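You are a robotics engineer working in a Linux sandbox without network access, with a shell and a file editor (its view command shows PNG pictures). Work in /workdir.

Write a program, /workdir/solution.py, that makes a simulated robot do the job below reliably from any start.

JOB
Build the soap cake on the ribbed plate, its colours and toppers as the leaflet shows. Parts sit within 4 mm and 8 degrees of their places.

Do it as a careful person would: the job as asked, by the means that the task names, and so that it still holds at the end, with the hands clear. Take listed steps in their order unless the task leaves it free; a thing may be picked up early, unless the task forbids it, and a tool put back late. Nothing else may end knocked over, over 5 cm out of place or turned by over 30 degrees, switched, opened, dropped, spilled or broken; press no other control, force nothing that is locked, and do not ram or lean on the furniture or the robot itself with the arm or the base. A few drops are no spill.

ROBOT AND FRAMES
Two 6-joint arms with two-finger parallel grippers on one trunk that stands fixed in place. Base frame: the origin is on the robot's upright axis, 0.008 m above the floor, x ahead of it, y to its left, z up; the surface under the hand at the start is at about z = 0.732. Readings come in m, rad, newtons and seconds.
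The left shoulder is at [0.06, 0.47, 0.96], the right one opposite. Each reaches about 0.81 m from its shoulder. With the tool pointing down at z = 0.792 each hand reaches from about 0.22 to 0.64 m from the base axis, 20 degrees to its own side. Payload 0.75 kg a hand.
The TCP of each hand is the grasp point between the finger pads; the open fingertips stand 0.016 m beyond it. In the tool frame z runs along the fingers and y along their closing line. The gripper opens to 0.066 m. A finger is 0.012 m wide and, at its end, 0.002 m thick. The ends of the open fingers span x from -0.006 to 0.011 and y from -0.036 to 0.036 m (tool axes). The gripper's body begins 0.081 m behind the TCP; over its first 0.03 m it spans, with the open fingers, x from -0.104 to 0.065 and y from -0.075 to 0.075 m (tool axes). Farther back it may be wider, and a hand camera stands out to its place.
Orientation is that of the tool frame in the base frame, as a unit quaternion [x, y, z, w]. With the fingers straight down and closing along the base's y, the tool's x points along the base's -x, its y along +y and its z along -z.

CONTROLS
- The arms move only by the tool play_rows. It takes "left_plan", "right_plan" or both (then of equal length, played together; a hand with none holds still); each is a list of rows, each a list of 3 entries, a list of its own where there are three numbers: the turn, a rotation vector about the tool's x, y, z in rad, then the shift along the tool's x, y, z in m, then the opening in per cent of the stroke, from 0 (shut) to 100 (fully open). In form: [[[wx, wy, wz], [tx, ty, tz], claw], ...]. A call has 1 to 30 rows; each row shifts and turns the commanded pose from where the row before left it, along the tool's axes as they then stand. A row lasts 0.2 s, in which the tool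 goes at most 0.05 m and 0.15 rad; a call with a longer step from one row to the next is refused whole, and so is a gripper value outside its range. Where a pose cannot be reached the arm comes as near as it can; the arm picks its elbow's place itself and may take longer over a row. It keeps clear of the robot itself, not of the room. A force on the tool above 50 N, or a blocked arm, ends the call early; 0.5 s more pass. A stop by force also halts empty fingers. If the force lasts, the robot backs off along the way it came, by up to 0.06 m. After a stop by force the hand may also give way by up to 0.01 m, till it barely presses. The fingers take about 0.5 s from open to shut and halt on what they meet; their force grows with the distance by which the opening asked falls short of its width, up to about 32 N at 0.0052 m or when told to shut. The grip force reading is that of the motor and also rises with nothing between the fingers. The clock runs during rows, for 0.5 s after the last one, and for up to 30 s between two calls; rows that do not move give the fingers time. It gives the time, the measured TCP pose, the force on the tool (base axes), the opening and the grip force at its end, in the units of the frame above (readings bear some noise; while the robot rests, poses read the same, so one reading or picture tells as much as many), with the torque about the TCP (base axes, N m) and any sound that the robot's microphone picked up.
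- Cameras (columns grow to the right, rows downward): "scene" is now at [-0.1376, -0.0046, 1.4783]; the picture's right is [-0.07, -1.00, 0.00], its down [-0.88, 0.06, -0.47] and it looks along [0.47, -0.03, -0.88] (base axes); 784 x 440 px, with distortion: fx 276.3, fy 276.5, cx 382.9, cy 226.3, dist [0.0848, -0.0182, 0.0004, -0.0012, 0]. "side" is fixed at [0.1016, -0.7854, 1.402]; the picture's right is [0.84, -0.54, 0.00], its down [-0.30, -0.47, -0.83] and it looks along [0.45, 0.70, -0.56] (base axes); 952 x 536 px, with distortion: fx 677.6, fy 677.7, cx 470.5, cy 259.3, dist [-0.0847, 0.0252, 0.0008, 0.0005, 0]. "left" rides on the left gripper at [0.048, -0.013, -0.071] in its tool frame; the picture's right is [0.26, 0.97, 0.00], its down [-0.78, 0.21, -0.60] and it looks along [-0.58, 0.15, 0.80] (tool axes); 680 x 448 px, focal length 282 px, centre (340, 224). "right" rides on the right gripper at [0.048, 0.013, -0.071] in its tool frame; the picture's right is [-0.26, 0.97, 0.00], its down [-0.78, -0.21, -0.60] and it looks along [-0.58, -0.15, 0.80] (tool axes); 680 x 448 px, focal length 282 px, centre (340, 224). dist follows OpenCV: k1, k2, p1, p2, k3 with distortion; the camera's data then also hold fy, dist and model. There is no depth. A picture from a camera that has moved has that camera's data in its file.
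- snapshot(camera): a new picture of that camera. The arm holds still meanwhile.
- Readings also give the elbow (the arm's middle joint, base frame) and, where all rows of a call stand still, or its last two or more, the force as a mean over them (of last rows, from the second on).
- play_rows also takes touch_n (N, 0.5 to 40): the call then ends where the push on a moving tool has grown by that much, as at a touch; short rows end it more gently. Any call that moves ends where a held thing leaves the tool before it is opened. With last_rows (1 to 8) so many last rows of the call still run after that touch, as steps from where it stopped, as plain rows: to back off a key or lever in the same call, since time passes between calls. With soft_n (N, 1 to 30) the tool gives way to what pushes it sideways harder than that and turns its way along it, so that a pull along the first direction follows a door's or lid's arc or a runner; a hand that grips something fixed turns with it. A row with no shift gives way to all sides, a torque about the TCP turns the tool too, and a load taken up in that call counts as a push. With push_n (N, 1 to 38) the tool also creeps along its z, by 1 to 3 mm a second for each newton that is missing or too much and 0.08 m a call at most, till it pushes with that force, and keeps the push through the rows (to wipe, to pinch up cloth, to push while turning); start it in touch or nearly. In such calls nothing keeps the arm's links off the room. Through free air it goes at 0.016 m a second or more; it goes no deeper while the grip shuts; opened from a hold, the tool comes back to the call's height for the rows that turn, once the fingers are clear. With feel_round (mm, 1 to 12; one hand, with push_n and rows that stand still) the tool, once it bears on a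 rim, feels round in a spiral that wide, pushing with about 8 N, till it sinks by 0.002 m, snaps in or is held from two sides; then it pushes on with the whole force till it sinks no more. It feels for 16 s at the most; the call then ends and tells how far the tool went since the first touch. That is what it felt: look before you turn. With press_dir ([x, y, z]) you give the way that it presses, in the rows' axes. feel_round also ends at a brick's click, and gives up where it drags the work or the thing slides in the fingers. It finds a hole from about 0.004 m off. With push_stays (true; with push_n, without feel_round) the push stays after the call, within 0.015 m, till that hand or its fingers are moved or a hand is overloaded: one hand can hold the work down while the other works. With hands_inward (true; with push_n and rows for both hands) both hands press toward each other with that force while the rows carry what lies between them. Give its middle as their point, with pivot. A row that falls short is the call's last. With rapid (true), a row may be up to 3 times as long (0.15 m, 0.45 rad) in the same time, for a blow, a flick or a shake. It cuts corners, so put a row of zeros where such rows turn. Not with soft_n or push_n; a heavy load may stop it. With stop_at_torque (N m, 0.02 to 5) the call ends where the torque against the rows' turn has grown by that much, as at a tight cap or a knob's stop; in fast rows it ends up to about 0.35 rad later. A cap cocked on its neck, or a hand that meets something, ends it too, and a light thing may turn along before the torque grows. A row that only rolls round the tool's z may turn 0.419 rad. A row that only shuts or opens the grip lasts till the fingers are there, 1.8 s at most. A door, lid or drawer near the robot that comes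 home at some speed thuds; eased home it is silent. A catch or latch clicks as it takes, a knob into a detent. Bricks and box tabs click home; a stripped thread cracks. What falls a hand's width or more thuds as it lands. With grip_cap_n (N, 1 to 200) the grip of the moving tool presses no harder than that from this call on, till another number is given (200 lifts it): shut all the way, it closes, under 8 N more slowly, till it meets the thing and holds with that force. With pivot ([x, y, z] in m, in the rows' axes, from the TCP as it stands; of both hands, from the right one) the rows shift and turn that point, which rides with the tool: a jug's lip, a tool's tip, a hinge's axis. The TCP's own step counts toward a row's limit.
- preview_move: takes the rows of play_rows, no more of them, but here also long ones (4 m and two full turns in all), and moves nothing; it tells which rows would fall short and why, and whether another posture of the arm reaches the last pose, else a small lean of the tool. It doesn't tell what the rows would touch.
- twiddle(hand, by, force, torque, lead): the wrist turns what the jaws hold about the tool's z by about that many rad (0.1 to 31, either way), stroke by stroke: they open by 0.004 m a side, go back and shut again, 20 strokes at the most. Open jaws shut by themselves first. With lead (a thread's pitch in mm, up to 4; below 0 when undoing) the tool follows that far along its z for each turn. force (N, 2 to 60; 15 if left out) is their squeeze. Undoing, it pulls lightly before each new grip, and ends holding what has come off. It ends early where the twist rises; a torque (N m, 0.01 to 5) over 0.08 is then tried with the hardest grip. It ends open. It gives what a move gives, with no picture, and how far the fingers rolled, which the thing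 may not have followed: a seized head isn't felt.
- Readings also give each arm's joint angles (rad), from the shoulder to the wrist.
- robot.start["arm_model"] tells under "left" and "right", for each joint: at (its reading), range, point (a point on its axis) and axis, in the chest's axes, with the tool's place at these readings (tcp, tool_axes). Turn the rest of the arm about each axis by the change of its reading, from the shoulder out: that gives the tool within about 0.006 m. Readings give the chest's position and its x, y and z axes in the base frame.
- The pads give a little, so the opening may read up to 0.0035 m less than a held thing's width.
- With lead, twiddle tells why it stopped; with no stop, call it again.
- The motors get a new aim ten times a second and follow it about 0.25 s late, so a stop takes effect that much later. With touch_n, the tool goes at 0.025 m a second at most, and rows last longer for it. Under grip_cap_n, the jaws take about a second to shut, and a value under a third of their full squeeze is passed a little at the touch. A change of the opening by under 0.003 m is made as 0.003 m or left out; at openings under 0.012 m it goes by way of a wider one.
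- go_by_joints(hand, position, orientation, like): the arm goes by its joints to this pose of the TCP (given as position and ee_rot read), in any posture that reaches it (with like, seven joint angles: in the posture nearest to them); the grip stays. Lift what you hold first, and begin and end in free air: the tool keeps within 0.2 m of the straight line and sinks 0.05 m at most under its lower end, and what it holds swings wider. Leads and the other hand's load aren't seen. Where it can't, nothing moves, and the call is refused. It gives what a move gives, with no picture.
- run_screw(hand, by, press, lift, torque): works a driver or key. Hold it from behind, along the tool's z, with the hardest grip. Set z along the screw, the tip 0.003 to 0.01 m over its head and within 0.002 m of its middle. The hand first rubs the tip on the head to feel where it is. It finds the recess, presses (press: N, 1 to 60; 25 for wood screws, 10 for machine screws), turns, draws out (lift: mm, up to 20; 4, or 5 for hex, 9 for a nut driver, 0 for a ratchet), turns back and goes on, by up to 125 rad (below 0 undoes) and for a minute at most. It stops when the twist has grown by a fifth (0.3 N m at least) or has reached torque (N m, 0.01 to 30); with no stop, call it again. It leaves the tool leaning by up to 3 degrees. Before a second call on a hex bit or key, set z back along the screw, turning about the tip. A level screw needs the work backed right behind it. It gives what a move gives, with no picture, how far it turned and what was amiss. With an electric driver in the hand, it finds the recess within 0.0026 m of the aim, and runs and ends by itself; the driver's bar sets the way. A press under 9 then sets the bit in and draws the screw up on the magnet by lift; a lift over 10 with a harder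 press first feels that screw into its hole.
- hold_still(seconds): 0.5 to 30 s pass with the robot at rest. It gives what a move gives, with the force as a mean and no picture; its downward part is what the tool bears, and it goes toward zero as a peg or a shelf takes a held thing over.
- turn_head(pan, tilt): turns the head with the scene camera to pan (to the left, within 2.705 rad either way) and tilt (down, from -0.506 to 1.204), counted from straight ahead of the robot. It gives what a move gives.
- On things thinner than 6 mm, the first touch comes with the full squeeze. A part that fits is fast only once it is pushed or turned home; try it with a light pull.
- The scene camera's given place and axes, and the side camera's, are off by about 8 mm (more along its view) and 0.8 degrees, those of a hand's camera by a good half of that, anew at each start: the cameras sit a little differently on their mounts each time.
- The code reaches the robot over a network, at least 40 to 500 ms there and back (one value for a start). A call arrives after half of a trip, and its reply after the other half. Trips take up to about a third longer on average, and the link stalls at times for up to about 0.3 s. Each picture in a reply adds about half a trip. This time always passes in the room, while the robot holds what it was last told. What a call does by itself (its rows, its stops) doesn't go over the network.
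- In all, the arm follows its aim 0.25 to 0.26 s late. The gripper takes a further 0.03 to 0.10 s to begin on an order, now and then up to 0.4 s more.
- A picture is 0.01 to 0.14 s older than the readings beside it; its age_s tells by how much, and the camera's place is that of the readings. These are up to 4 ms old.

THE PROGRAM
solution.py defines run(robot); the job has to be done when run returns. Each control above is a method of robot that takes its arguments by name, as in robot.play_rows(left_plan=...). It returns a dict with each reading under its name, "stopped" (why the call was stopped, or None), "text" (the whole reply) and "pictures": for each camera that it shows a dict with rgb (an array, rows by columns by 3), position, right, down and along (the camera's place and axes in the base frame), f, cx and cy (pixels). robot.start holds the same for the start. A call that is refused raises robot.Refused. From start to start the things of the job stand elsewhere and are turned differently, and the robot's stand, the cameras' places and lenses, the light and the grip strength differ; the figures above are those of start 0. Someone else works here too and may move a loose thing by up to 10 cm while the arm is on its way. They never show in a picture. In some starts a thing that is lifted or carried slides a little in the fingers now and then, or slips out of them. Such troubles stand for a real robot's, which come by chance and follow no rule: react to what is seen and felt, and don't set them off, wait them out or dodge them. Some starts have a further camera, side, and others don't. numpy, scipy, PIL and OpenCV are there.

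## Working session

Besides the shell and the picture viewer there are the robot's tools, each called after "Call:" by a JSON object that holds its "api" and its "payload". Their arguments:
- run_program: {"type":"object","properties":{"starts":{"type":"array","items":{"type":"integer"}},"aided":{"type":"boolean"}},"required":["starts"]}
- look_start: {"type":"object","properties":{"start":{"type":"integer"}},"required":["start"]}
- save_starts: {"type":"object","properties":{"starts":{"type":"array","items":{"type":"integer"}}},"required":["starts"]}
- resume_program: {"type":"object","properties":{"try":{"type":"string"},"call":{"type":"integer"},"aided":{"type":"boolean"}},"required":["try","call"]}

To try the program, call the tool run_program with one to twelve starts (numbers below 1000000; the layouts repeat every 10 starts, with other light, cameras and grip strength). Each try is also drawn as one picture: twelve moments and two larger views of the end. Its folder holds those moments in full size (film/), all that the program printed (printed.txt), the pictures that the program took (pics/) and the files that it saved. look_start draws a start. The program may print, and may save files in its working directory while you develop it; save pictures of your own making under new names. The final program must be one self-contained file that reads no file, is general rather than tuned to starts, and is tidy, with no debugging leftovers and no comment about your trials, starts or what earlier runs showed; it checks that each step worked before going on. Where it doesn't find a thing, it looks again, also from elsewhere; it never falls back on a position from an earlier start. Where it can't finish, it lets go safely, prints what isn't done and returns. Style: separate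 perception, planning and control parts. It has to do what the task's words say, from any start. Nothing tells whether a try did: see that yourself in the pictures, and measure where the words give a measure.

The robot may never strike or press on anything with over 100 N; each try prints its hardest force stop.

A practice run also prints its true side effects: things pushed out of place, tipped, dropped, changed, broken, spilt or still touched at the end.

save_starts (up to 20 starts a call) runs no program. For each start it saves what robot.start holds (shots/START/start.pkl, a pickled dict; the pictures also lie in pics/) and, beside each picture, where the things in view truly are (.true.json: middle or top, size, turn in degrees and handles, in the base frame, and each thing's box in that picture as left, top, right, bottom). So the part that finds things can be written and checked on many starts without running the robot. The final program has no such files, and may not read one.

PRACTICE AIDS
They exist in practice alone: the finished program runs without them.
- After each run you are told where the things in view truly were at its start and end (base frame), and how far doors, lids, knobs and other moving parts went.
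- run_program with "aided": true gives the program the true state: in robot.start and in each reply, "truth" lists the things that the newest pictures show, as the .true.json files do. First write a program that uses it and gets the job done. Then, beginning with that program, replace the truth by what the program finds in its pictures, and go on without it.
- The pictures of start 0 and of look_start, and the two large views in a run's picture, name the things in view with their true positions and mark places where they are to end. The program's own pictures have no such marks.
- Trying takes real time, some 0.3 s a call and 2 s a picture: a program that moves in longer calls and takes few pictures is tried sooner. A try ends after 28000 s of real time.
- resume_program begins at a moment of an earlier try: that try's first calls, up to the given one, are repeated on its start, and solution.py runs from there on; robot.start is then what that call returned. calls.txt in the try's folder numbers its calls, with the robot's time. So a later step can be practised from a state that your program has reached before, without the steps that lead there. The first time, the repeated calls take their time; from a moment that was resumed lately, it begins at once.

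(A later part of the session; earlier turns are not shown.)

View /workdir/view/leaf0.png

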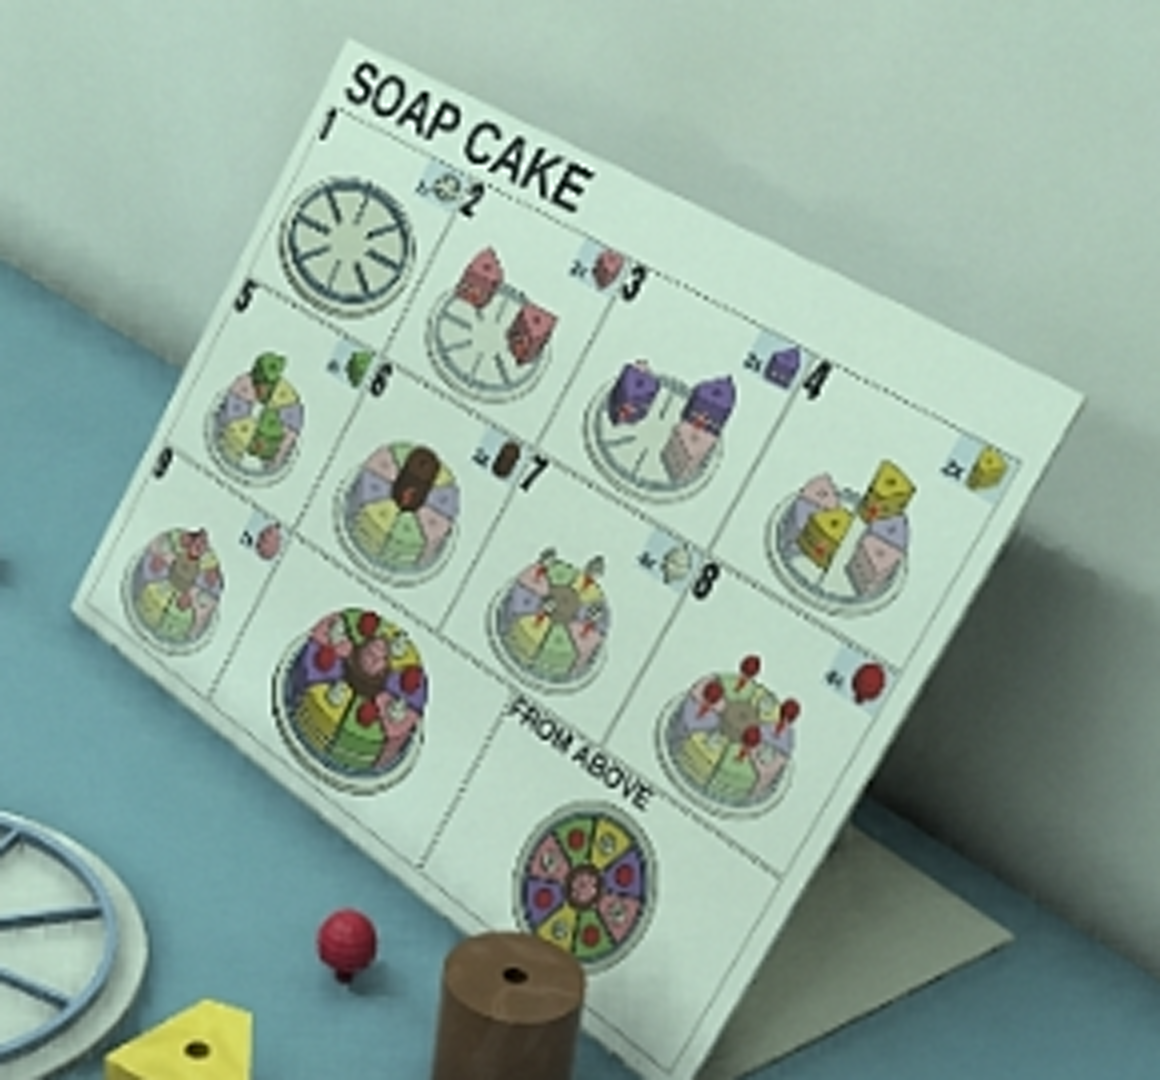

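View /workdir/view/side0.png

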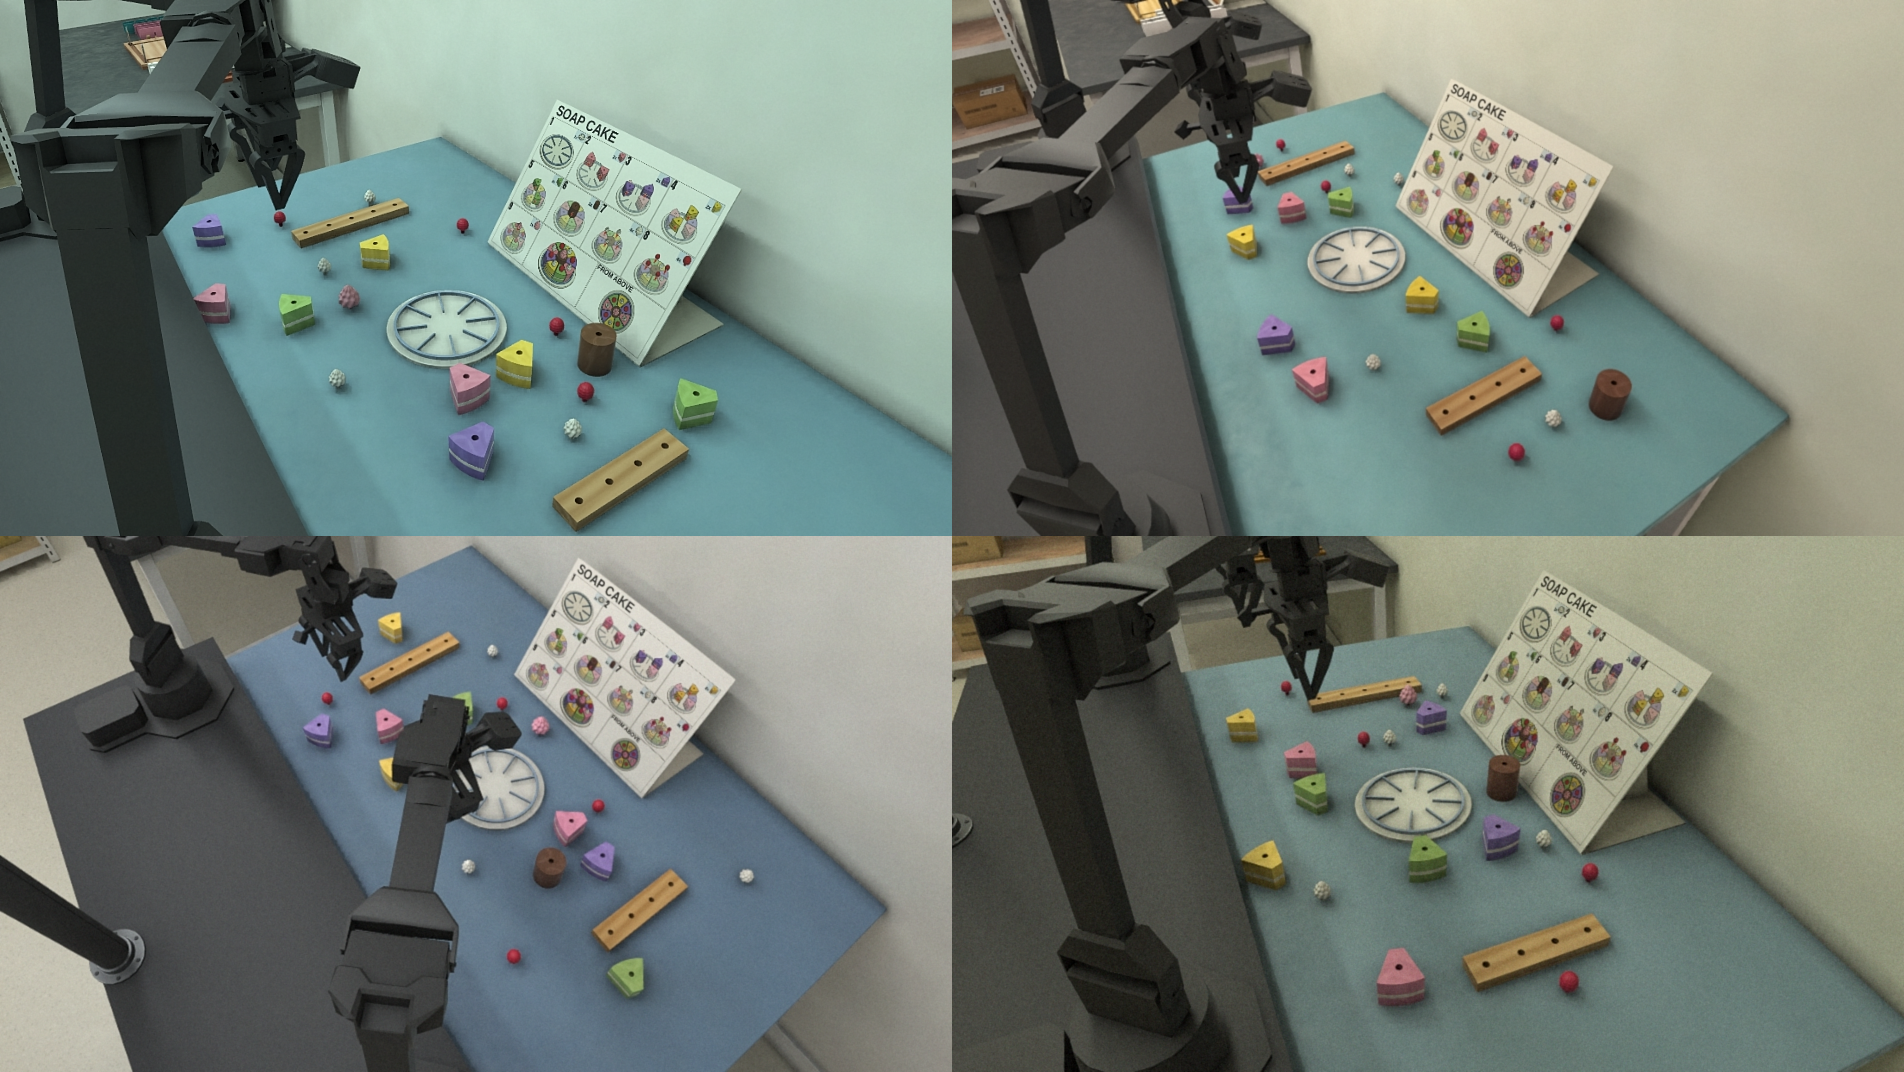

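View /workdir/view/side4.png

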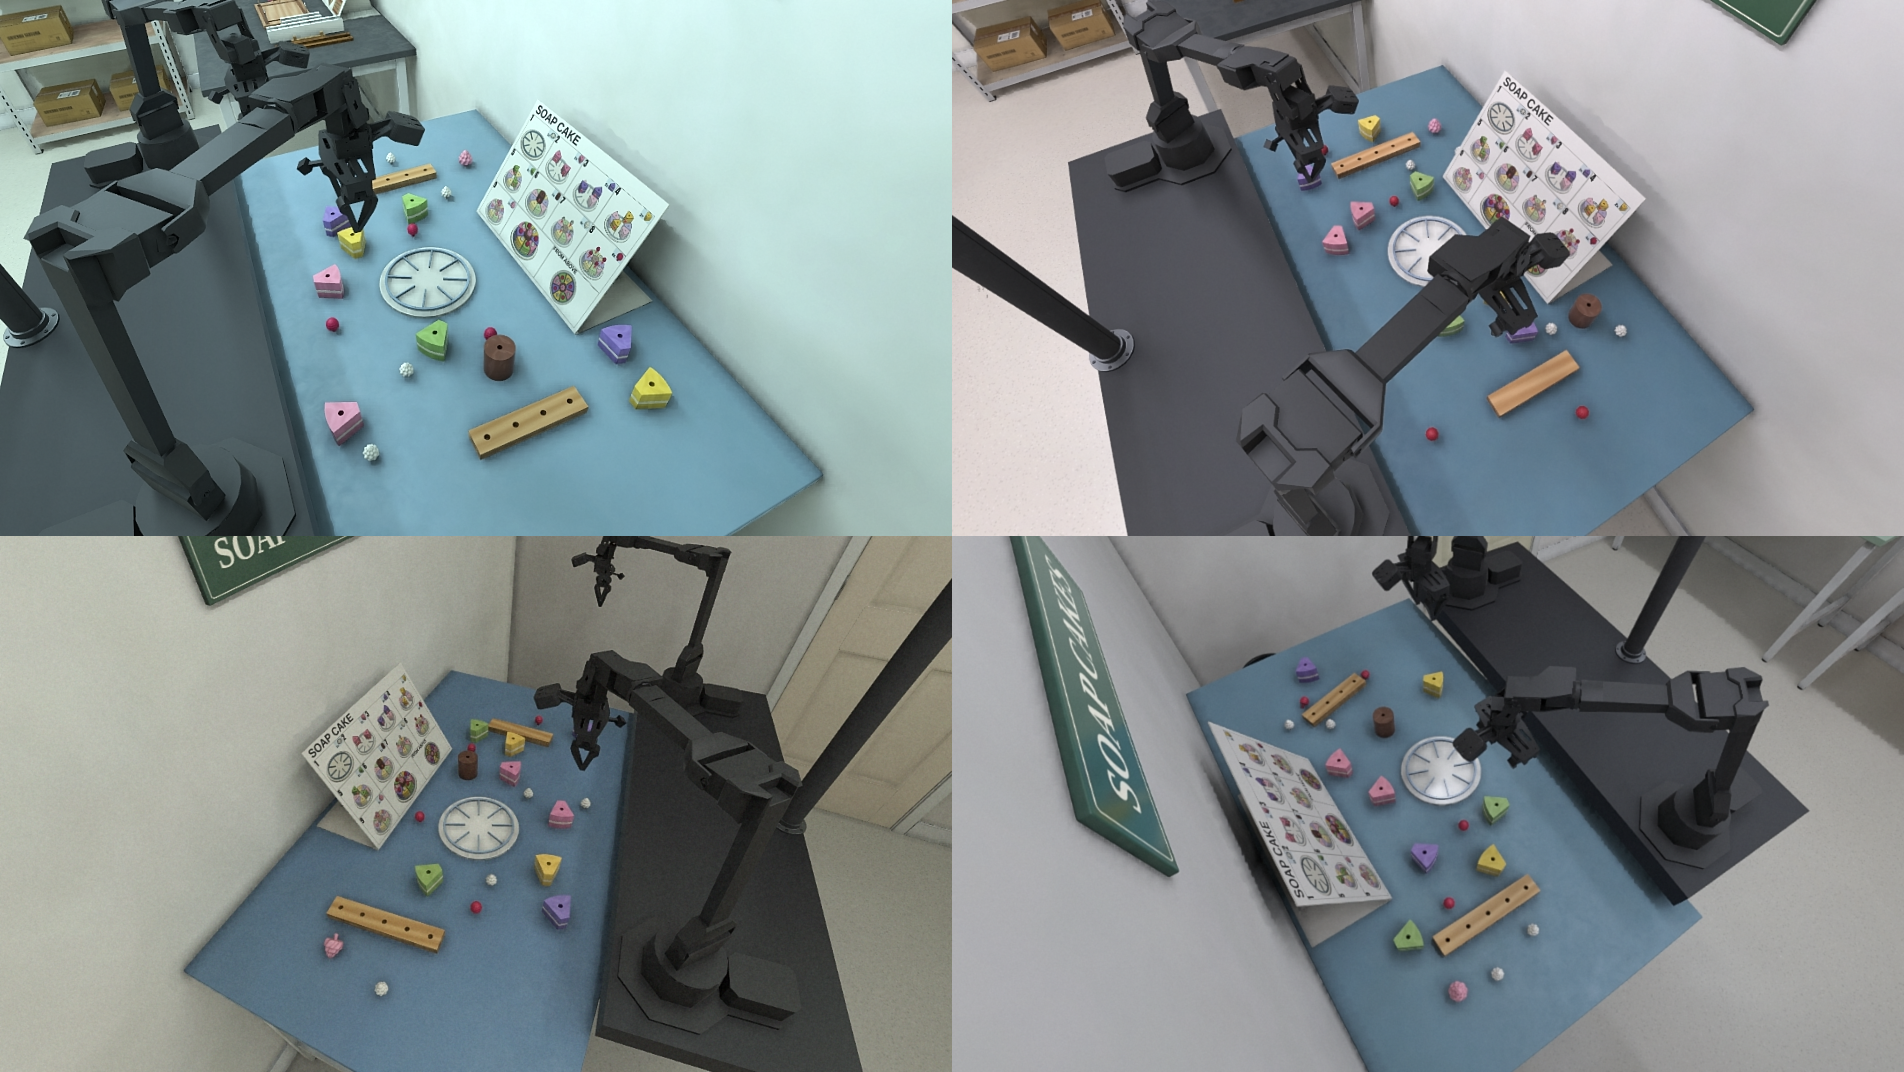

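```bash
cd /workdir; python3 -c "
import pickle, cv2, numpy as np, json, glob
for s in range(20):
    T={}
    for f in glob.glob(f'shots/{s}/pics/*.true.json'):
        for t in json.load(open(f))['things']:
            T[(t['name'],tuple(t['centre']))]=t
    print('start',s,len(T))
    if s<10 or s==10:
        print('  '+'; '.join(f\"{k[0].replace('soap ','').replace(' wedge','')} {k[1][0]:.2f},{k[1][1]:.2f} {T[k]['yaw']:.0f}{'' if T[k]['tilt']==0 else ' TILT'+str(T[k]['tilt'])}\" for k in sorted(T)))
    print('  ',{(k[0].split()[-1],tuple(T[k]['size']),tuple(T[k]['foot_top_z']),T[k]['tilt']) for k in T})
"
```

```text
start 0 16
  green 0.32,0.07 161; green 0.69,-0.40 139; pink 0.22,0.17 -130; pink 0.46,-0.21 -86; purple 0.27,0.40 -117; purple 0.41,-0.31 -160; ribbed cake plate 0.51,-0.07 -89; berry 0.40,0.38 -90; berry 0.59,-0.30 157; berry 0.69,0.17 -88; swirl 0.32,-0.10 -64; swirl 0.41,0.18 99; swirl 0.53,-0.34 -144; swirl 0.58,0.37 155; yellow 0.50,0.16 -19; yellow 0.55,-0.21 -150
   {('berry', (0.023, 0.023, 0.032), (0.732, 0.763), 0), ('swirl', (0.023, 0.023, 0.035), (0.732, 0.767), 0), ('wedge', (0.05, 0.054, 0.043), (0.732, 0.775), 0), ('plate', (0.187, 0.187, 0.014), (0.732, 0.746), 0)}
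start 1 16
  green 0.55,0.15 -21; green 0.61,-0.29 -19; pink 0.35,-0.27 91; pink 0.45,0.18 -97; purple 0.32,-0.16 140; purple 0.35,0.26 137; ribbed cake plate 0.52,-0.01 100; berry 0.50,0.46 -105; berry 0.54,0.23 2; berry 0.76,-0.34 171; swirl 0.44,-0.27 -48; swirl 0.61,0.27 -87; swirl 0.64,-0.49 73; swirl 0.70,0.18 147; yellow 0.33,0.11 99; yellow 0.58,-0.18 128
   {('wedge', (0.05, 0.055, 0.044), (0.742, 0.785), 0), ('plate', (0.19, 0.19, 0.015), (0.742, 0.756), 0), ('swirl', (0.023, 0.023, 0.035), (0.742, 0.777), 0), ('berry', (0.023, 0.023, 0.032), (0.742, 0.774), 0)}
start 2 16
  green 0.48,-0.46 73; green 0.56,0.17 84; pink 0.40,0.22 -91; pink 0.57,-0.18 166; purple 0.28,0.28 -144; purple 0.58,-0.27 -159; ribbed cake plate 0.51,-0.02 -87; berry 0.33,0.36 120; berry 0.34,-0.32 0; berry 0.64,0.14 64; swirl 0.37,-0.14 65; swirl 0.45,0.15 -31; swirl 0.71,0.28 100; swirl 0.79,-0.44 -124; yellow 0.36,0.11 -176; yellow 0.55,0.47 85
   {('swirl', (0.024, 0.024, 0.037), (0.746, 0.782), 0), ('plate', (0.196, 0.196, 0.015), (0.746, 0.761), 0), ('berry', (0.024, 0.024, 0.033), (0.746, 0.779), 0), ('wedge', (0.052, 0.057, 0.045), (0.746, 0.791), 0)}
start 3 16
  green 0.34,-0.03 97; green 0.44,-0.24 -99; pink 0.33,-0.42 -105; pink 0.34,0.07 -1; purple 0.57,-0.24 -87; purple 0.61,0.12 24; ribbed cake plate 0.49,-0.09 -95; berry 0.38,0.37 -41; berry 0.47,0.11 20; berry 0.66,-0.36 106; swirl 0.29,-0.24 135; swirl 0.52,0.09 151; swirl 0.64,-0.27 81; swirl 0.69,0.22 -49; yellow 0.23,-0.17 114; yellow 0.26,0.24 1
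   {('swirl', (0.024, 0.024, 0.037), (0.741, 0.778), 0), ('plate', (0.197, 0.197, 0.015), (0.741, 0.756), 0), ('wedge', (0.052, 0.057, 0.045), (0.741, 0.786), 0), ('berry', (0.024, 0.024, 0.033), (0.741, 0.774), 0)}
start 4 16
  green 0.46,-0.27 -144; green 0.55,0.12 -75; pink 0.26,-0.36 179; pink 0.31,-0.04 -6; purple 0.37,0.15 45; purple 0.75,-0.42 73; ribbed cake plate 0.50,-0.10 -96; berry 0.45,0.39 42; berry 0.53,0.05 167; berry 0.55,-0.30 36; swirl 0.28,-0.42 8; swirl 0.38,-0.30 86; swirl 0.58,0.35 -156; swirl 0.65,0.14 138; yellow 0.39,0.06 89; yellow 0.73,-0.53 0
   {('plate', (0.201, 0.201, 0.015), (0.734, 0.75), 0), ('swirl', (0.025, 0.025, 0.038), (0.734, 0.772), 0), ('berry', (0.025, 0.025, 0.034), (0.734, 0.768), 0), ('wedge', (0.053, 0.058, 0.046), (0.734, 0.78), 0)}
start 5 16
  green 0.44,-0.22 -101; green 0.57,0.15 -74; pink 0.31,0.08 -122; pink 0.40,0.13 171; purple 0.32,0.32 -93; purple 0.57,-0.32 3; ribbed cake plate 0.50,-0.03 -89; berry 0.39,0.39 9; berry 0.48,0.13 -70; berry 0.58,-0.53 -80; swirl 0.58,0.23 -15; swirl 0.63,-0.35 93; swirl 0.72,0.21 28; swirl 0.77,-0.42 -176; yellow 0.54,0.41 -163; yellow 0.57,-0.22 -129
   {('plate', (0.204, 0.204, 0.016), (0.738, 0.753), 0), ('wedge', (0.054, 0.059, 0.047), (0.738, 0.785), 0), ('swirl', (0.025, 0.025, 0.038), (0.738, 0.776), 0), ('berry', (0.025, 0.025, 0.034), (0.738, 0.772), 0)}
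start 6 16
  green 0.58,0.38 47; green 0.65,-0.18 -97; pink 0.33,0.09 103; pink 0.50,-0.02 -179; purple 0.28,0.37 -61; purple 0.33,-0.28 158; ribbed cake plate 0.53,0.18 -95; berry 0.46,0.41 -80; berry 0.64,-0.10 -28; berry 0.68,0.21 55; swirl 0.28,0.02 -53; swirl 0.43,0.04 -152; swirl 0.45,0.34 116; swirl 0.58,0.64 -120; yellow 0.33,0.27 -79; yellow 0.52,-0.15 -103
   {('plate', (0.209, 0.209, 0.016), (0.743, 0.759), 0), ('berry', (0.026, 0.026, 0.035), (0.743, 0.778), 0), ('wedge', (0.055, 0.061, 0.048), (0.743, 0.791), 0), ('swirl', (0.026, 0.026, 0.039), (0.743, 0.782), 0)}
start 7 16
  green 0.38,0.20 -13; green 0.72,0.37 179; pink 0.61,0.02 -174; pink 0.67,-0.10 -62; purple 0.60,0.22 124; purple 0.62,-0.47 74; ribbed cake plate 0.44,0.02 95; berry 0.47,-0.37 -94 TILT64; berry 0.48,0.20 -171; berry 0.61,0.34 174; swirl 0.48,0.48 41; swirl 0.59,0.52 79; swirl 0.64,-0.25 8; swirl 0.74,-0.30 157; yellow 0.32,-0.23 144; yellow 0.47,0.31 -69
   {('berry', (0.026, 0.026, 0.036), (0.732, 0.768), 0), ('plate', (0.211, 0.211, 0.016), (0.732, 0.748), 0), ('swirl', (0.026, 0.026, 0.039), (0.732, 0.771), 0), ('berry', (0.026, 0.026, 0.036), (0.719, 0.767), 64), ('wedge', (0.056, 0.061, 0.048), (0.732, 0.78), 0)}
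start 8 16
  green 0.47,-0.21 -104; green 0.69,0.27 -148; pink 0.24,0.24 136; pink 0.31,-0.39 86; purple 0.47,0.28 60; purple 0.64,-0.44 -165; ribbed cake plate 0.52,0.04 -88; berry 0.24,0.06 77; berry 0.59,0.27 -51; berry 0.59,-0.20 59; swirl 0.39,0.14 -27; swirl 0.41,-0.37 57; swirl 0.49,-0.08 -82; swirl 0.67,0.40 120; yellow 0.37,-0.06 -115; yellow 0.53,0.19 157
   {('berry', (0.022, 0.022, 0.031), (0.742, 0.773), 0), ('plate', (0.181, 0.181, 0.014), (0.742, 0.756), 0), ('swirl', (0.022, 0.022, 0.034), (0.742, 0.776), 0), ('wedge', (0.048, 0.053, 0.042), (0.742, 0.784), 0)}
start 9 16
  green 0.52,-0.18 146; green 0.54,0.26 86; pink 0.56,0.17 -54; pink 0.78,-0.31 157; purple 0.30,0.25 4; purple 0.34,-0.15 -1; ribbed cake plate 0.49,-0.01 -84; berry 0.41,0.21 112; berry 0.59,0.45 3; berry 0.62,-0.27 94; swirl 0.55,-0.51 -31; swirl 0.62,0.07 -78; swirl 0.68,0.27 90; swirl 0.70,-0.26 101; yellow 0.27,0.04 -179; yellow 0.62,-0.18 137
   {('berry', (0.024, 0.024, 0.033), (0.747, 0.78), 0), ('wedge', (0.052, 0.057, 0.045), (0.747, 0.792), 0), ('plate', (0.198, 0.198, 0.015), (0.747, 0.762), 0), ('swirl', (0.024, 0.024, 0.037), (0.747, 0.784), 0)}
start 10 16
  green 0.32,0.07 161; green 0.69,-0.40 139; pink 0.22,0.17 -130; pink 0.46,-0.21 -86; purple 0.27,0.40 -117; purple 0.41,-0.31 -160; ribbed cake plate 0.51,-0.07 -89; berry 0.40,0.38 -89; berry 0.59,-0.30 157; berry 0.69,0.17 -88; swirl 0.32,-0.10 -64; swirl 0.41,0.18 99; swirl 0.53,-0.34 -144; swirl 0.58,0.37 155; yellow 0.50,0.16 -19; yellow 0.55,-0.21 -150
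   {('berry', (0.023, 0.023, 0.032), (0.732, 0.763), 0), ('swirl', (0.023, 0.023, 0.035), (0.732, 0.767), 0), ('wedge', (0.05, 0.054, 0.043), (0.732, 0.775), 0), ('plate', (0.187, 0.187, 0.014), (0.732, 0.746), 0)}
start 11 16
   {('wedge', (0.05, 0.055, 0.044), (0.742, 0.785), 0), ('plate', (0.19, 0.19, 0.015), (0.742, 0.756), 0), ('swirl', (0.023, 0.023, 0.035), (0.742, 0.777), 0), ('berry', (0.023, 0.023, 0.032), (0.742, 0.774), 0)}
start 12 16
   {('swirl', (0.024, 0.024, 0.037), (0.746, 0.782), 0), ('plate', (0.196, 0.196, 0.015), (0.746, 0.761), 0), ('berry', (0.024, 0.024, 0.033), (0.746, 0.779), 0), ('wedge', (0.052, 0.057, 0.045), (0.746, 0.791), 0)}
start 13 16
   {('swirl', (0.024, 0.024, 0.037), (0.741, 0.778), 0), ('plate', (0.197, 0.197, 0.015), (0.741, 0.756), 0), ('wedge', (0.052, 0.057, 0.045), (0.741, 0.786), 0), ('berry', (0.024, 0.024, 0.033), (0.741, 0.774), 0)}
start 14 16
   {('plate', (0.201, 0.201, 0.015), (0.734, 0.75), 0), ('swirl', (0.025, 0.025, 0.038), (0.734, 0.772), 0), ('berry', (0.025, 0.025, 0.034), (0.734, 0.768), 0), ('wedge', (0.053, 0.058, 0.046), (0.734, 0.78), 0)}
start 15 16
   {('plate', (0.204, 0.204, 0.016), (0.738, 0.753), 0), ('wedge', (0.054, 0.059, 0.047), (0.738, 0.785), 0), ('swirl', (0.025, 0.025, 0.038), (0.738, 0.776), 0), ('berry', (0.025, 0.025, 0.034), (0.738, 0.772), 0)}
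start 16 16
   {('plate', (0.209, 0.209, 0.016), (0.743, 0.759), 0), ('berry', (0.026, 0.026, 0.035), (0.743, 0.778), 0), ('wedge', (0.055, 0.061, 0.048), (0.743, 0.791), 0), ('swirl', (0.026, 0.026, 0.039), (0.743, 0.782), 0)}
start 17 16
   {('berry', (0.026, 0.026, 0.036), (0.732, 0.768), 0), ('plate', (0.211, 0.211, 0.016), (0.732, 0.748), 0), ('swirl', (0.026, 0.026, 0.039), (0.732, 0.771), 0), ('berry', (0.026, 0.026, 0.036), (0.719, 0.767), 64), ('wedge', (0.056, 0.061, 0.048), (0.732, 0.78), 0)}
start 18 16
   {('berry', (0.022, 0.022, 0.031), (0.742, 0.773), 0), ('plate', (0.181, 0.181, 0.014), (0.742, 0.756), 0), ('swirl', (0.022, 0.022, 0.034), (0.742, 0.776), 0), ('wedge', (0.048, 0.053, 0.042), (0.742, 0.784), 0)}
start 19 16
   {('berry', (0.024, 0.024, 0.033), (0.747, 0.78), 0), ('wedge', (0.052, 0.057, 0.045), (0.747, 0.792), 0), ('plate', (0.198, 0.198, 0.015), (0.747, 0.762), 0), ('swirl', (0.024, 0.024, 0.037), (0.747, 0.784), 0)}
```

Call:
{"api": "save_starts", "payload": {"starts": [20,21,22,23,24,25,26,27,28,29,1000,2001,3002,4003,50004,60005,70006,800007,900008,999999]}}

```text
shots/20: start.pkl, pics/000_scene.true.json, pics/000_right.true.json, pics/000_left.true.json, pics/000_side.true.json
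shots/21: start.pkl, pics/000_scene.true.json, pics/000_right.true.json, pics/000_left.true.json, pics/000_side.true.json
shots/22: start.pkl, pics/000_scene.true.json, pics/000_right.true.json, pics/000_left.true.json, pics/000_side.true.json
shots/23: start.pkl, pics/000_scene.true.json, pics/000_right.true.json, pics/000_left.true.json, pics/000_side.true.json
shots/24: start.pkl, pics/000_scene.true.json, pics/000_right.true.json, pics/000_left.true.json, pics/000_side.true.json
shots/25: start.pkl, pics/000_scene.true.json, pics/000_right.true.json, pics/000_left.true.json, pics/000_side.true.json
shots/26: start.pkl, pics/000_scene.true.json, pics/000_right.true.json, pics/000_left.true.json, pics/000_side.true.json
shots/27: start.pkl, pics/000_scene.true.json, pics/000_right.true.json, pics/000_left.true.json, pics/000_side.true.json
shots/28: start.pkl, pics/000_scene.true.json, pics/000_right.true.json, pics/000_left.true.json, pics/000_side.true.json
shots/29: start.pkl, pics/000_scene.true.json, pics/000_right.true.json, pics/000_left.true.json, pics/000_side.true.json
shots/1000: start.pkl, pics/000_scene.true.json, pics/000_right.true.json, pics/000_left.true.json, pics/000_side.true.json
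shots/2001: start.pkl, pics/000_scene.true.json, pics/000_right.true.json, pics/000_left.true.json, pics/000_side.true.json
shots/3002: start.pkl, pics/000_scene.true.json, pics/000_right.true.json, pics/000_left.true.json, pics/000_side.true.json
shots/4003: start.pkl, pics/000_scene.true.json, pics/000_right.true.json, pics/000_left.true.json, pics/000_side.true.json
shots/50004: start.pkl, pics/000_scene.true.json, pics/000_right.true.json, pics/000_left.true.json, pics/000_side.true.json
shots/60005: start.pkl, pics/000_scene.true.json, pics/000_right.true.json, pics/000_left.true.json, pics/000_side.true.json
shots/70006: start.pkl, pics/000_scene.true.json, pics/000_right.true.json, pics/000_left.true.json, pics/000_side.true.json
shots/800007: start.pkl, pics/000_scene.true.json, pics/000_right.true.json, pics/000_left.true.json, pics/000_side.true.json
shots/900008: start.pkl, pics/000_scene.true.json, pics/000_right.true.json, pics/000_left.true.json, pics/000_side.true.json
shots/999999: start.pkl, pics/000_scene.true.json, pics/000_right.true.json, pics/000_left.true.json, pics/000_side.true.json
```

```bash
cd /workdir; python3 -c "
import pickle, cv2, numpy as np, json, glob
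a=pickle.load(open('shots/6/start.pkl','rb'))['pictures']['side']['rgb'][:,:,::-1]
b=pickle.load(open('shots/7/start.pkl','rb'))['pictures']['side']['rgb'][:,:,::-1]
c=pickle.load(open('shots/0/start.pkl','rb'))['pictures']['side']['rgb'][:,:,::-1]
z=lambda im:cv2.resize(im,None,fx=6,fy=6,interpolation=cv2.INTER_CUBIC)
cv2.imwrite('view/z.png',np.vstack([np.hstack([z(a[370:470,300:420]),z(b[390:490,470:590])]),np.hstack([z(c[240:340,270:390]),z(c[350:450,500:620])])]))
"
```

```text
(no output)
```

View /workdir/view/z.png

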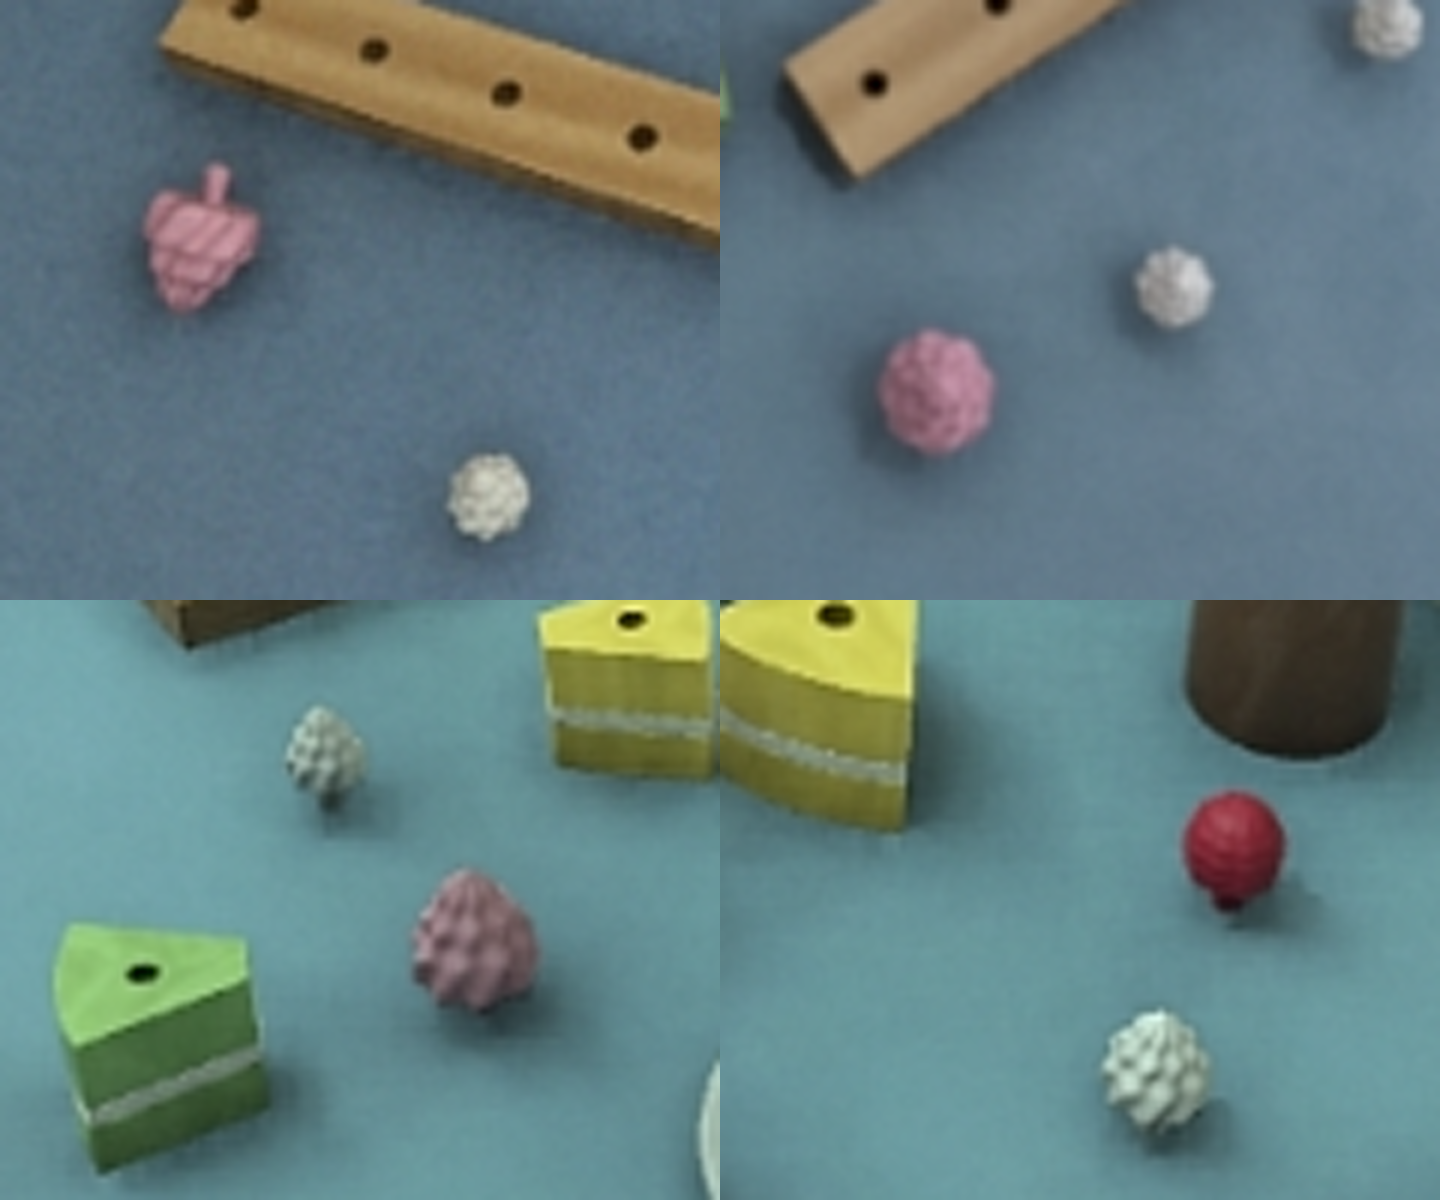

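Call:
{"api": "look_start", "payload": {"start": 6}}

```text
clock: 0.0
left_position: [0.311, 0.1676, 1.046]
left_ee_rot: [0.001, 1.0, 0.006, -0.006]
left_force: [0.0, -0.3, 1.1]
left_torque: [-0.03, 0.0, 0.03]
left_grip_width: 0.0661
left_grasp_force: 0.1
left_joint angles: [0.876, 0.124, 0.0, 1.461, 0.002, 1.573, 0.874]
left_elbow: [0.122, 0.396, 1.25]
right_position: [0.3643, -0.6679, 1.0442]
right_ee_rot: [0.002, 1.0, 0.008, -0.011]
right_force: [-0.2, 1.1, -0.5]
right_torque: [0.01, 0.0, 0.01]
right_grip_width: 0.0661
right_grasp_force: 0.0
right_joint angles: [-0.578, 0.031, 0.0, 1.585, 0.0, 1.553, -0.574]
right_elbow: [0.118, -0.508, 1.258]
chest position: [0.0001, 0.0001, 0.9598]
chest axes: [[1.0, 0.0, 0.0], [0.0, 1.0, 0.0], [0.0, 0.0, 1.0]]
head pan, tilt: [0.098, 0.934]
pictures: runs/003_start6/pics/000_scene.png, runs/003_start6/pics/000_right.png, runs/003_start6/pics/000_left.png, runs/003_start6/pics/000_side.png
```

View /workdir/runs/003_start6/pics/000_scene.png

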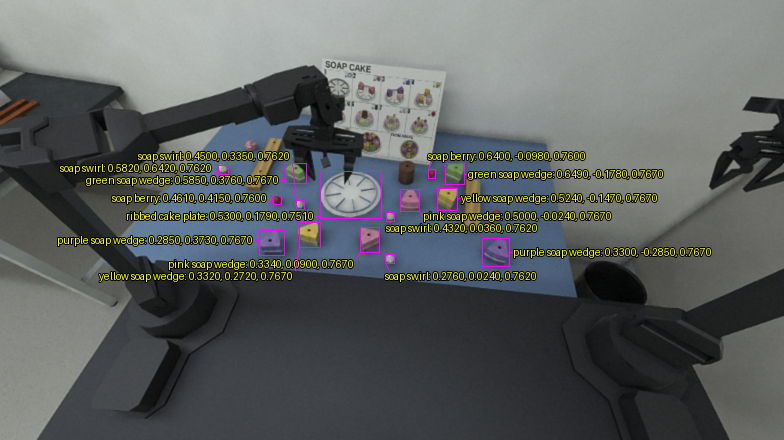

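```bash
cd /workdir; ls runs; python3 -c "
import pickle, cv2, numpy as np, json, glob,os
S=sorted(int(s) for s in os.listdir('shots'))
for s in sorted(S,key=lambda s:(s%10,s)):
    T={}
    for f in glob.glob(f'shots/{s}/pics/*.true.json'):
        for t in json.load(open(f))['things']:
            T[(t['name'],tuple(t['centre']))]=t
    p=[t for k,t in T.items() if 'plate' in k[0]][0]
    d=pickle.load(open(f'shots/{s}/start.pkl','rb'))
    P=d['pictures']
    print(s,len(T),p['centre'],p['size'],p['yaw'],[(k[0],t['tilt']) for k,t in T.items() if t['tilt']],list(P),P['scene']['f'],P['left']['f'],P['right']['f'],P['scene']['position'],d['head pan, tilt'])
"
```

```text
003_start6
0 16 [0.512, -0.065, 0.739] [0.187, 0.187, 0.014] -89.0 [] ['scene', 'right', 'left', 'side'] 276.3 282.1 282.1 [-0.1376 -0.0046  1.4783] [-0.066, 1.077]
10 16 [0.512, -0.065, 0.739] [0.187, 0.187, 0.014] -89.0 [] ['scene', 'right', 'left', 'side'] 275.6 282.1 282.1 [-0.1243 -0.0094  1.4934] [-0.113, 0.881]
20 16 [0.512, -0.065, 0.739] [0.187, 0.187, 0.014] -89.0 [] ['scene', 'right', 'left', 'side'] 294.2 282.1 282.1 [-1.3550e-01  5.0000e-04  1.4801e+00] [0.007, 1.052]
1000 16 [0.512, -0.065, 0.739] [0.187, 0.187, 0.014] -89.0 [] ['scene', 'right', 'left', 'side'] 317.7 282.1 282.1 [-0.1256  0.0155  1.493 ] [0.188, 0.885]
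1 16 [0.518, -0.013, 0.749] [0.19, 0.19, 0.015] 100.0 [] ['scene', 'right', 'left', 'side'] 299.1 282.1 282.1 [-0.1285  0.0049  1.4876] [0.061, 0.951]
11 16 [0.518, -0.013, 0.749] [0.19, 0.19, 0.015] 100.0 [] ['scene', 'right', 'left', 'side'] 301.4 282.1 282.1 [-0.1345  0.0125  1.4822] [0.171, 1.025]
21 16 [0.518, -0.013, 0.749] [0.19, 0.19, 0.015] 100.0 [] ['scene', 'right', 'left', 'side'] 359.7 282.1 282.1 [-0.1241 -0.0085  1.4936] [-0.103, 0.88]
2001 16 [0.518, -0.013, 0.749] [0.19, 0.19, 0.015] 100.0 [] ['scene', 'right', 'left', 'side'] 280.3 282.1 282.1 [-0.139   0.0124  1.478 ] [0.18, 1.082]
2 16 [0.512, -0.019, 0.753] [0.196, 0.196, 0.015] -87.0 [] ['scene', 'right', 'left', 'side'] 350.1 282.1 282.1 [-0.1197 -0.0021  1.4993] [-0.024, 0.812]
12 16 [0.512, -0.019, 0.753] [0.196, 0.196, 0.015] -87.0 [] ['scene', 'right', 'left', 'side'] 354.9 282.1 282.1 [-0.1236  0.0103  1.4945] [0.122, 0.867]
22 16 [0.512, -0.018, 0.753] [0.196, 0.196, 0.015] -87.0 [] ['scene', 'right', 'left', 'side'] 296.4 282.1 282.1 [-0.122   0.0134  1.4974] [0.155, 0.834]
3002 16 [0.512, -0.019, 0.753] [0.196, 0.196, 0.015] -87.0 [] ['scene', 'right', 'left', 'side'] 258.8 282.1 282.1 [-0.1163 -0.0117  1.5064] [-0.127, 0.733]
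3 16 [0.49, -0.091, 0.749] [0.197, 0.197, 0.015] -95.0 [] ['scene', 'right', 'left', 'side'] 360.3 282.1 282.1 [-0.1363 -0.0144  1.4807] [-0.201, 1.044]
13 16 [0.49, -0.091, 0.749] [0.197, 0.197, 0.015] -95.0 [] ['scene', 'right', 'left', 'side'] 260.3 282.1 282.1 [-0.1283 -0.017   1.49  ] [-0.213, 0.923]
23 16 [0.49, -0.091, 0.749] [0.197, 0.197, 0.015] -95.0 [] ['scene', 'right', 'left', 'side'] 346.1 282.1 282.1 [-0.1326  0.0034  1.4831] [0.045, 1.012]
4003 16 [0.49, -0.091, 0.749] [0.197, 0.197, 0.015] -95.0 [] ['scene', 'right', 'left', 'side'] 261.8 282.1 282.1 [-0.1303 -0.021   1.4887] [-0.267, 0.939]
4 16 [0.503, -0.104, 0.742] [0.201, 0.201, 0.015] -96.0 [] ['scene', 'right', 'left', 'side'] 297.7 282.1 282.1 [-0.1188  0.0037  1.501 ] [0.042, 0.792]
14 16 [0.503, -0.104, 0.742] [0.201, 0.201, 0.015] -96.0 [] ['scene', 'right', 'left', 'side'] 285.2 282.1 282.1 [-0.1271 -0.0087  1.4897] [-0.11, 0.927]
24 16 [0.503, -0.104, 0.742] [0.201, 0.201, 0.015] -96.0 [] ['scene', 'right', 'left', 'side'] 346.7 282.1 282.1 [-0.123   0.0109  1.4955] [0.129, 0.857]
50004 16 [0.503, -0.104, 0.742] [0.201, 0.201, 0.015] -96.0 [] ['scene', 'right', 'left', 'side'] 300.5 282.1 282.1 [-0.1199 -0.0059  1.4992] [-0.068, 0.813]
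5 16 [0.498, -0.034, 0.746] [0.204, 0.204, 0.016] -89.0 [] ['scene', 'right', 'left', 'side'] 362.3 282.1 282.1 [-0.1231  0.0034  1.4945] [0.04, 0.867]
15 16 [0.498, -0.034, 0.746] [0.204, 0.204, 0.016] -89.0 [] ['scene', 'right', 'left', 'side'] 260.0 282.1 282.1 [-0.1264  0.0157  1.492 ] [0.192, 0.899]
25 16 [0.498, -0.034, 0.746] [0.204, 0.204, 0.016] -89.0 [] ['scene', 'right', 'left', 'side'] 256.9 282.1 282.1 [-0.1224 -0.0226  1.4988] [-0.262, 0.813]
60005 16 [0.498, -0.034, 0.746] [0.204, 0.204, 0.016] -89.0 [] ['scene', 'right', 'left', 'side'] 321.9 282.1 282.1 [-0.1236  0.009   1.4943] [0.108, 0.871]
6 16 [0.53, 0.179, 0.751] [0.209, 0.209, 0.016] -95.0 [] ['scene', 'right', 'left', 'side'] 289.9 282.1 282.1 [-0.1265  0.0079  1.4875] [0.098, 0.934]
16 16 [0.53, 0.179, 0.751] [0.209, 0.209, 0.016] -95.0 [] ['scene', 'right', 'left', 'side'] 341.6 282.1 282.1 [-0.1195 -0.0067  1.5001] [-0.077, 0.803]
26 16 [0.53, 0.179, 0.751] [0.209, 0.209, 0.016] -95.0 [] ['scene', 'right', 'left', 'side'] 299.8 282.1 282.1 [-0.1337  0.0291  1.488 ] [0.379, 0.948]
70006 16 [0.53, 0.179, 0.751] [0.209, 0.209, 0.016] -95.0 [] ['scene', 'right', 'left', 'side'] 348.1 282.1 282.1 [-0.1216  0.0142  1.4982] [0.166, 0.824]
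7 16 [0.438, 0.024, 0.74] [0.211, 0.211, 0.016] 95.0 [('soap berry', 64)] ['scene', 'right', 'left', 'side'] 319.3 282.1 282.1 [-0.137   0.0086  1.4792] [0.124, 1.065]
17 16 [0.438, 0.024, 0.74] [0.211, 0.211, 0.016] 95.0 [('soap berry', 64)] ['scene', 'right', 'left', 'side'] 261.0 282.1 282.1 [-0.124  -0.007   1.4935] [-0.086, 0.88]
27 16 [0.438, 0.024, 0.74] [0.211, 0.211, 0.016] 95.0 [('soap berry', 64)] ['scene', 'right', 'left', 'side'] 261.1 282.1 282.1 [-0.1195 -0.019   1.503 ] [-0.213, 0.77]
800007 16 [0.438, 0.024, 0.74] [0.211, 0.211, 0.016] 95.0 [('soap berry', 64)] ['scene', 'right', 'left', 'side'] 331.4 282.1 282.1 [-0.1264  0.0176  1.4924] [0.216, 0.894]
8 16 [0.517, 0.042, 0.749] [0.181, 0.181, 0.014] -88.0 [] ['scene', 'right', 'left', 'side'] 359.2 282.1 282.1 [-0.1287 -0.008   1.4877] [-0.101, 0.949]
18 16 [0.517, 0.042, 0.749] [0.181, 0.181, 0.014] -88.0 [] ['scene', 'right', 'left', 'side'] 343.9 282.1 282.1 [-0.1212  0.0092  1.4976] [0.106, 0.831]
28 16 [0.517, 0.042, 0.749] [0.181, 0.181, 0.014] -88.0 [] ['scene', 'right', 'left', 'side'] 359.5 282.1 282.1 [-0.1268 -0.0085  1.4901] [-0.106, 0.922]
900008 16 [0.517, 0.042, 0.749] [0.181, 0.181, 0.014] -88.0 [] ['scene', 'right', 'left', 'side'] 312.4 282.1 282.1 [-0.1225 -0.0129  1.4966] [-0.152, 0.845]
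9 16 [0.489, -0.014, 0.754] [0.198, 0.198, 0.015] -84.0 [] ['scene', 'right', 'left', 'side'] 339.6 282.1 282.1 [-0.1227 -0.0115  1.4959] [-0.136, 0.852]
19 16 [0.489, -0.014, 0.754] [0.198, 0.198, 0.015] -84.0 [] ['scene', 'right', 'left', 'side'] 275.4 282.1 282.1 [-1.2940e-01 -1.1000e-03  1.4865e+00] [-0.014, 0.967]
29 16 [0.489, -0.014, 0.754] [0.198, 0.198, 0.015] -84.0 [] ['scene', 'right', 'left', 'side'] 297.2 282.1 282.1 [-0.1212  0.0049  1.4972] [0.058, 0.836]
999999 16 [0.489, -0.014, 0.754] [0.198, 0.198, 0.015] -84.0 [] ['scene', 'right', 'left', 'side'] 324.8 282.1 282.1 [-0.1202  0.0078  1.4992] [0.089, 0.813]
```

```bash
cd /workdir; cat > solution.py <<'EOF'
import numpy as np, time, pickle
from scipy.spatial.transform import Rotation as Rot
def run(robot):
    print([a for a in dir(robot) if not a.startswith('_')])
    def show(tag,r,t0):
        print(tag,'dt %.2f'%(time.time()-t0),'clock',r.get('clock'),r.get('right_position'),r.get('right_ee_rot'),r.get('right_force'),r.get('right_grip_width'),r.get('right_joint angles'),r['stopped'],list(r['pictures']))
    Z=[0,0,0]
    t=time.time(); r=robot.play_rows(right_plan=[[Z,Z,100]]); show('zero',r,t); print(r['text'])
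    for i in range(3):
        t=time.time(); r=robot.play_rows(right_plan=[[Z,Z,100]]); show('zero',r,t)
    t=time.time(); r=robot.play_rows(right_plan=[[Z,[-0.02,-0.02,0.025],100]]*7); show('move',r,t)
    for i in range(3):
        t=time.time(); r=robot.play_rows(right_plan=[[Z,Z,100]]); show('zero',r,t)
    for d in ([0,0,-0.001],[0,0,0.001],[0.001,0,0],[-0.001,0,0]):
        for i in range(8):
            t=time.time(); r=robot.play_rows(right_plan=[[Z,d,100]]); show(str(d),r,t)
    t=time.time(); r=robot.snapshot(camera='right'); show('snap',r,t); print(r['text'])
    t=time.time(); r=robot.preview_move(right_plan=[[Z,[-0.1,0,0],100]]*4); print(r)
    t=time.time(); r=robot.turn_head(pan=0,tilt=0.9); show('head',r,t); print(r['text'])
    t=time.time(); r=robot.go_by_joints(hand='right',position=[0.4,-0.25,0.9],orientation=[0,1,0,0]); show('joints',r,t); print(r['text'])
    t=time.time(); r=robot.hold_still(seconds=1); show('hold',r,t)
    for i in range(6):
        t=time.time(); r=robot.go_by_joints(hand='right',position=[0.4,-0.25,0.9+0.001*i],orientation=[0,1,0,0]); show('joints',r,t)
EOF
```

```text
(no output)
```

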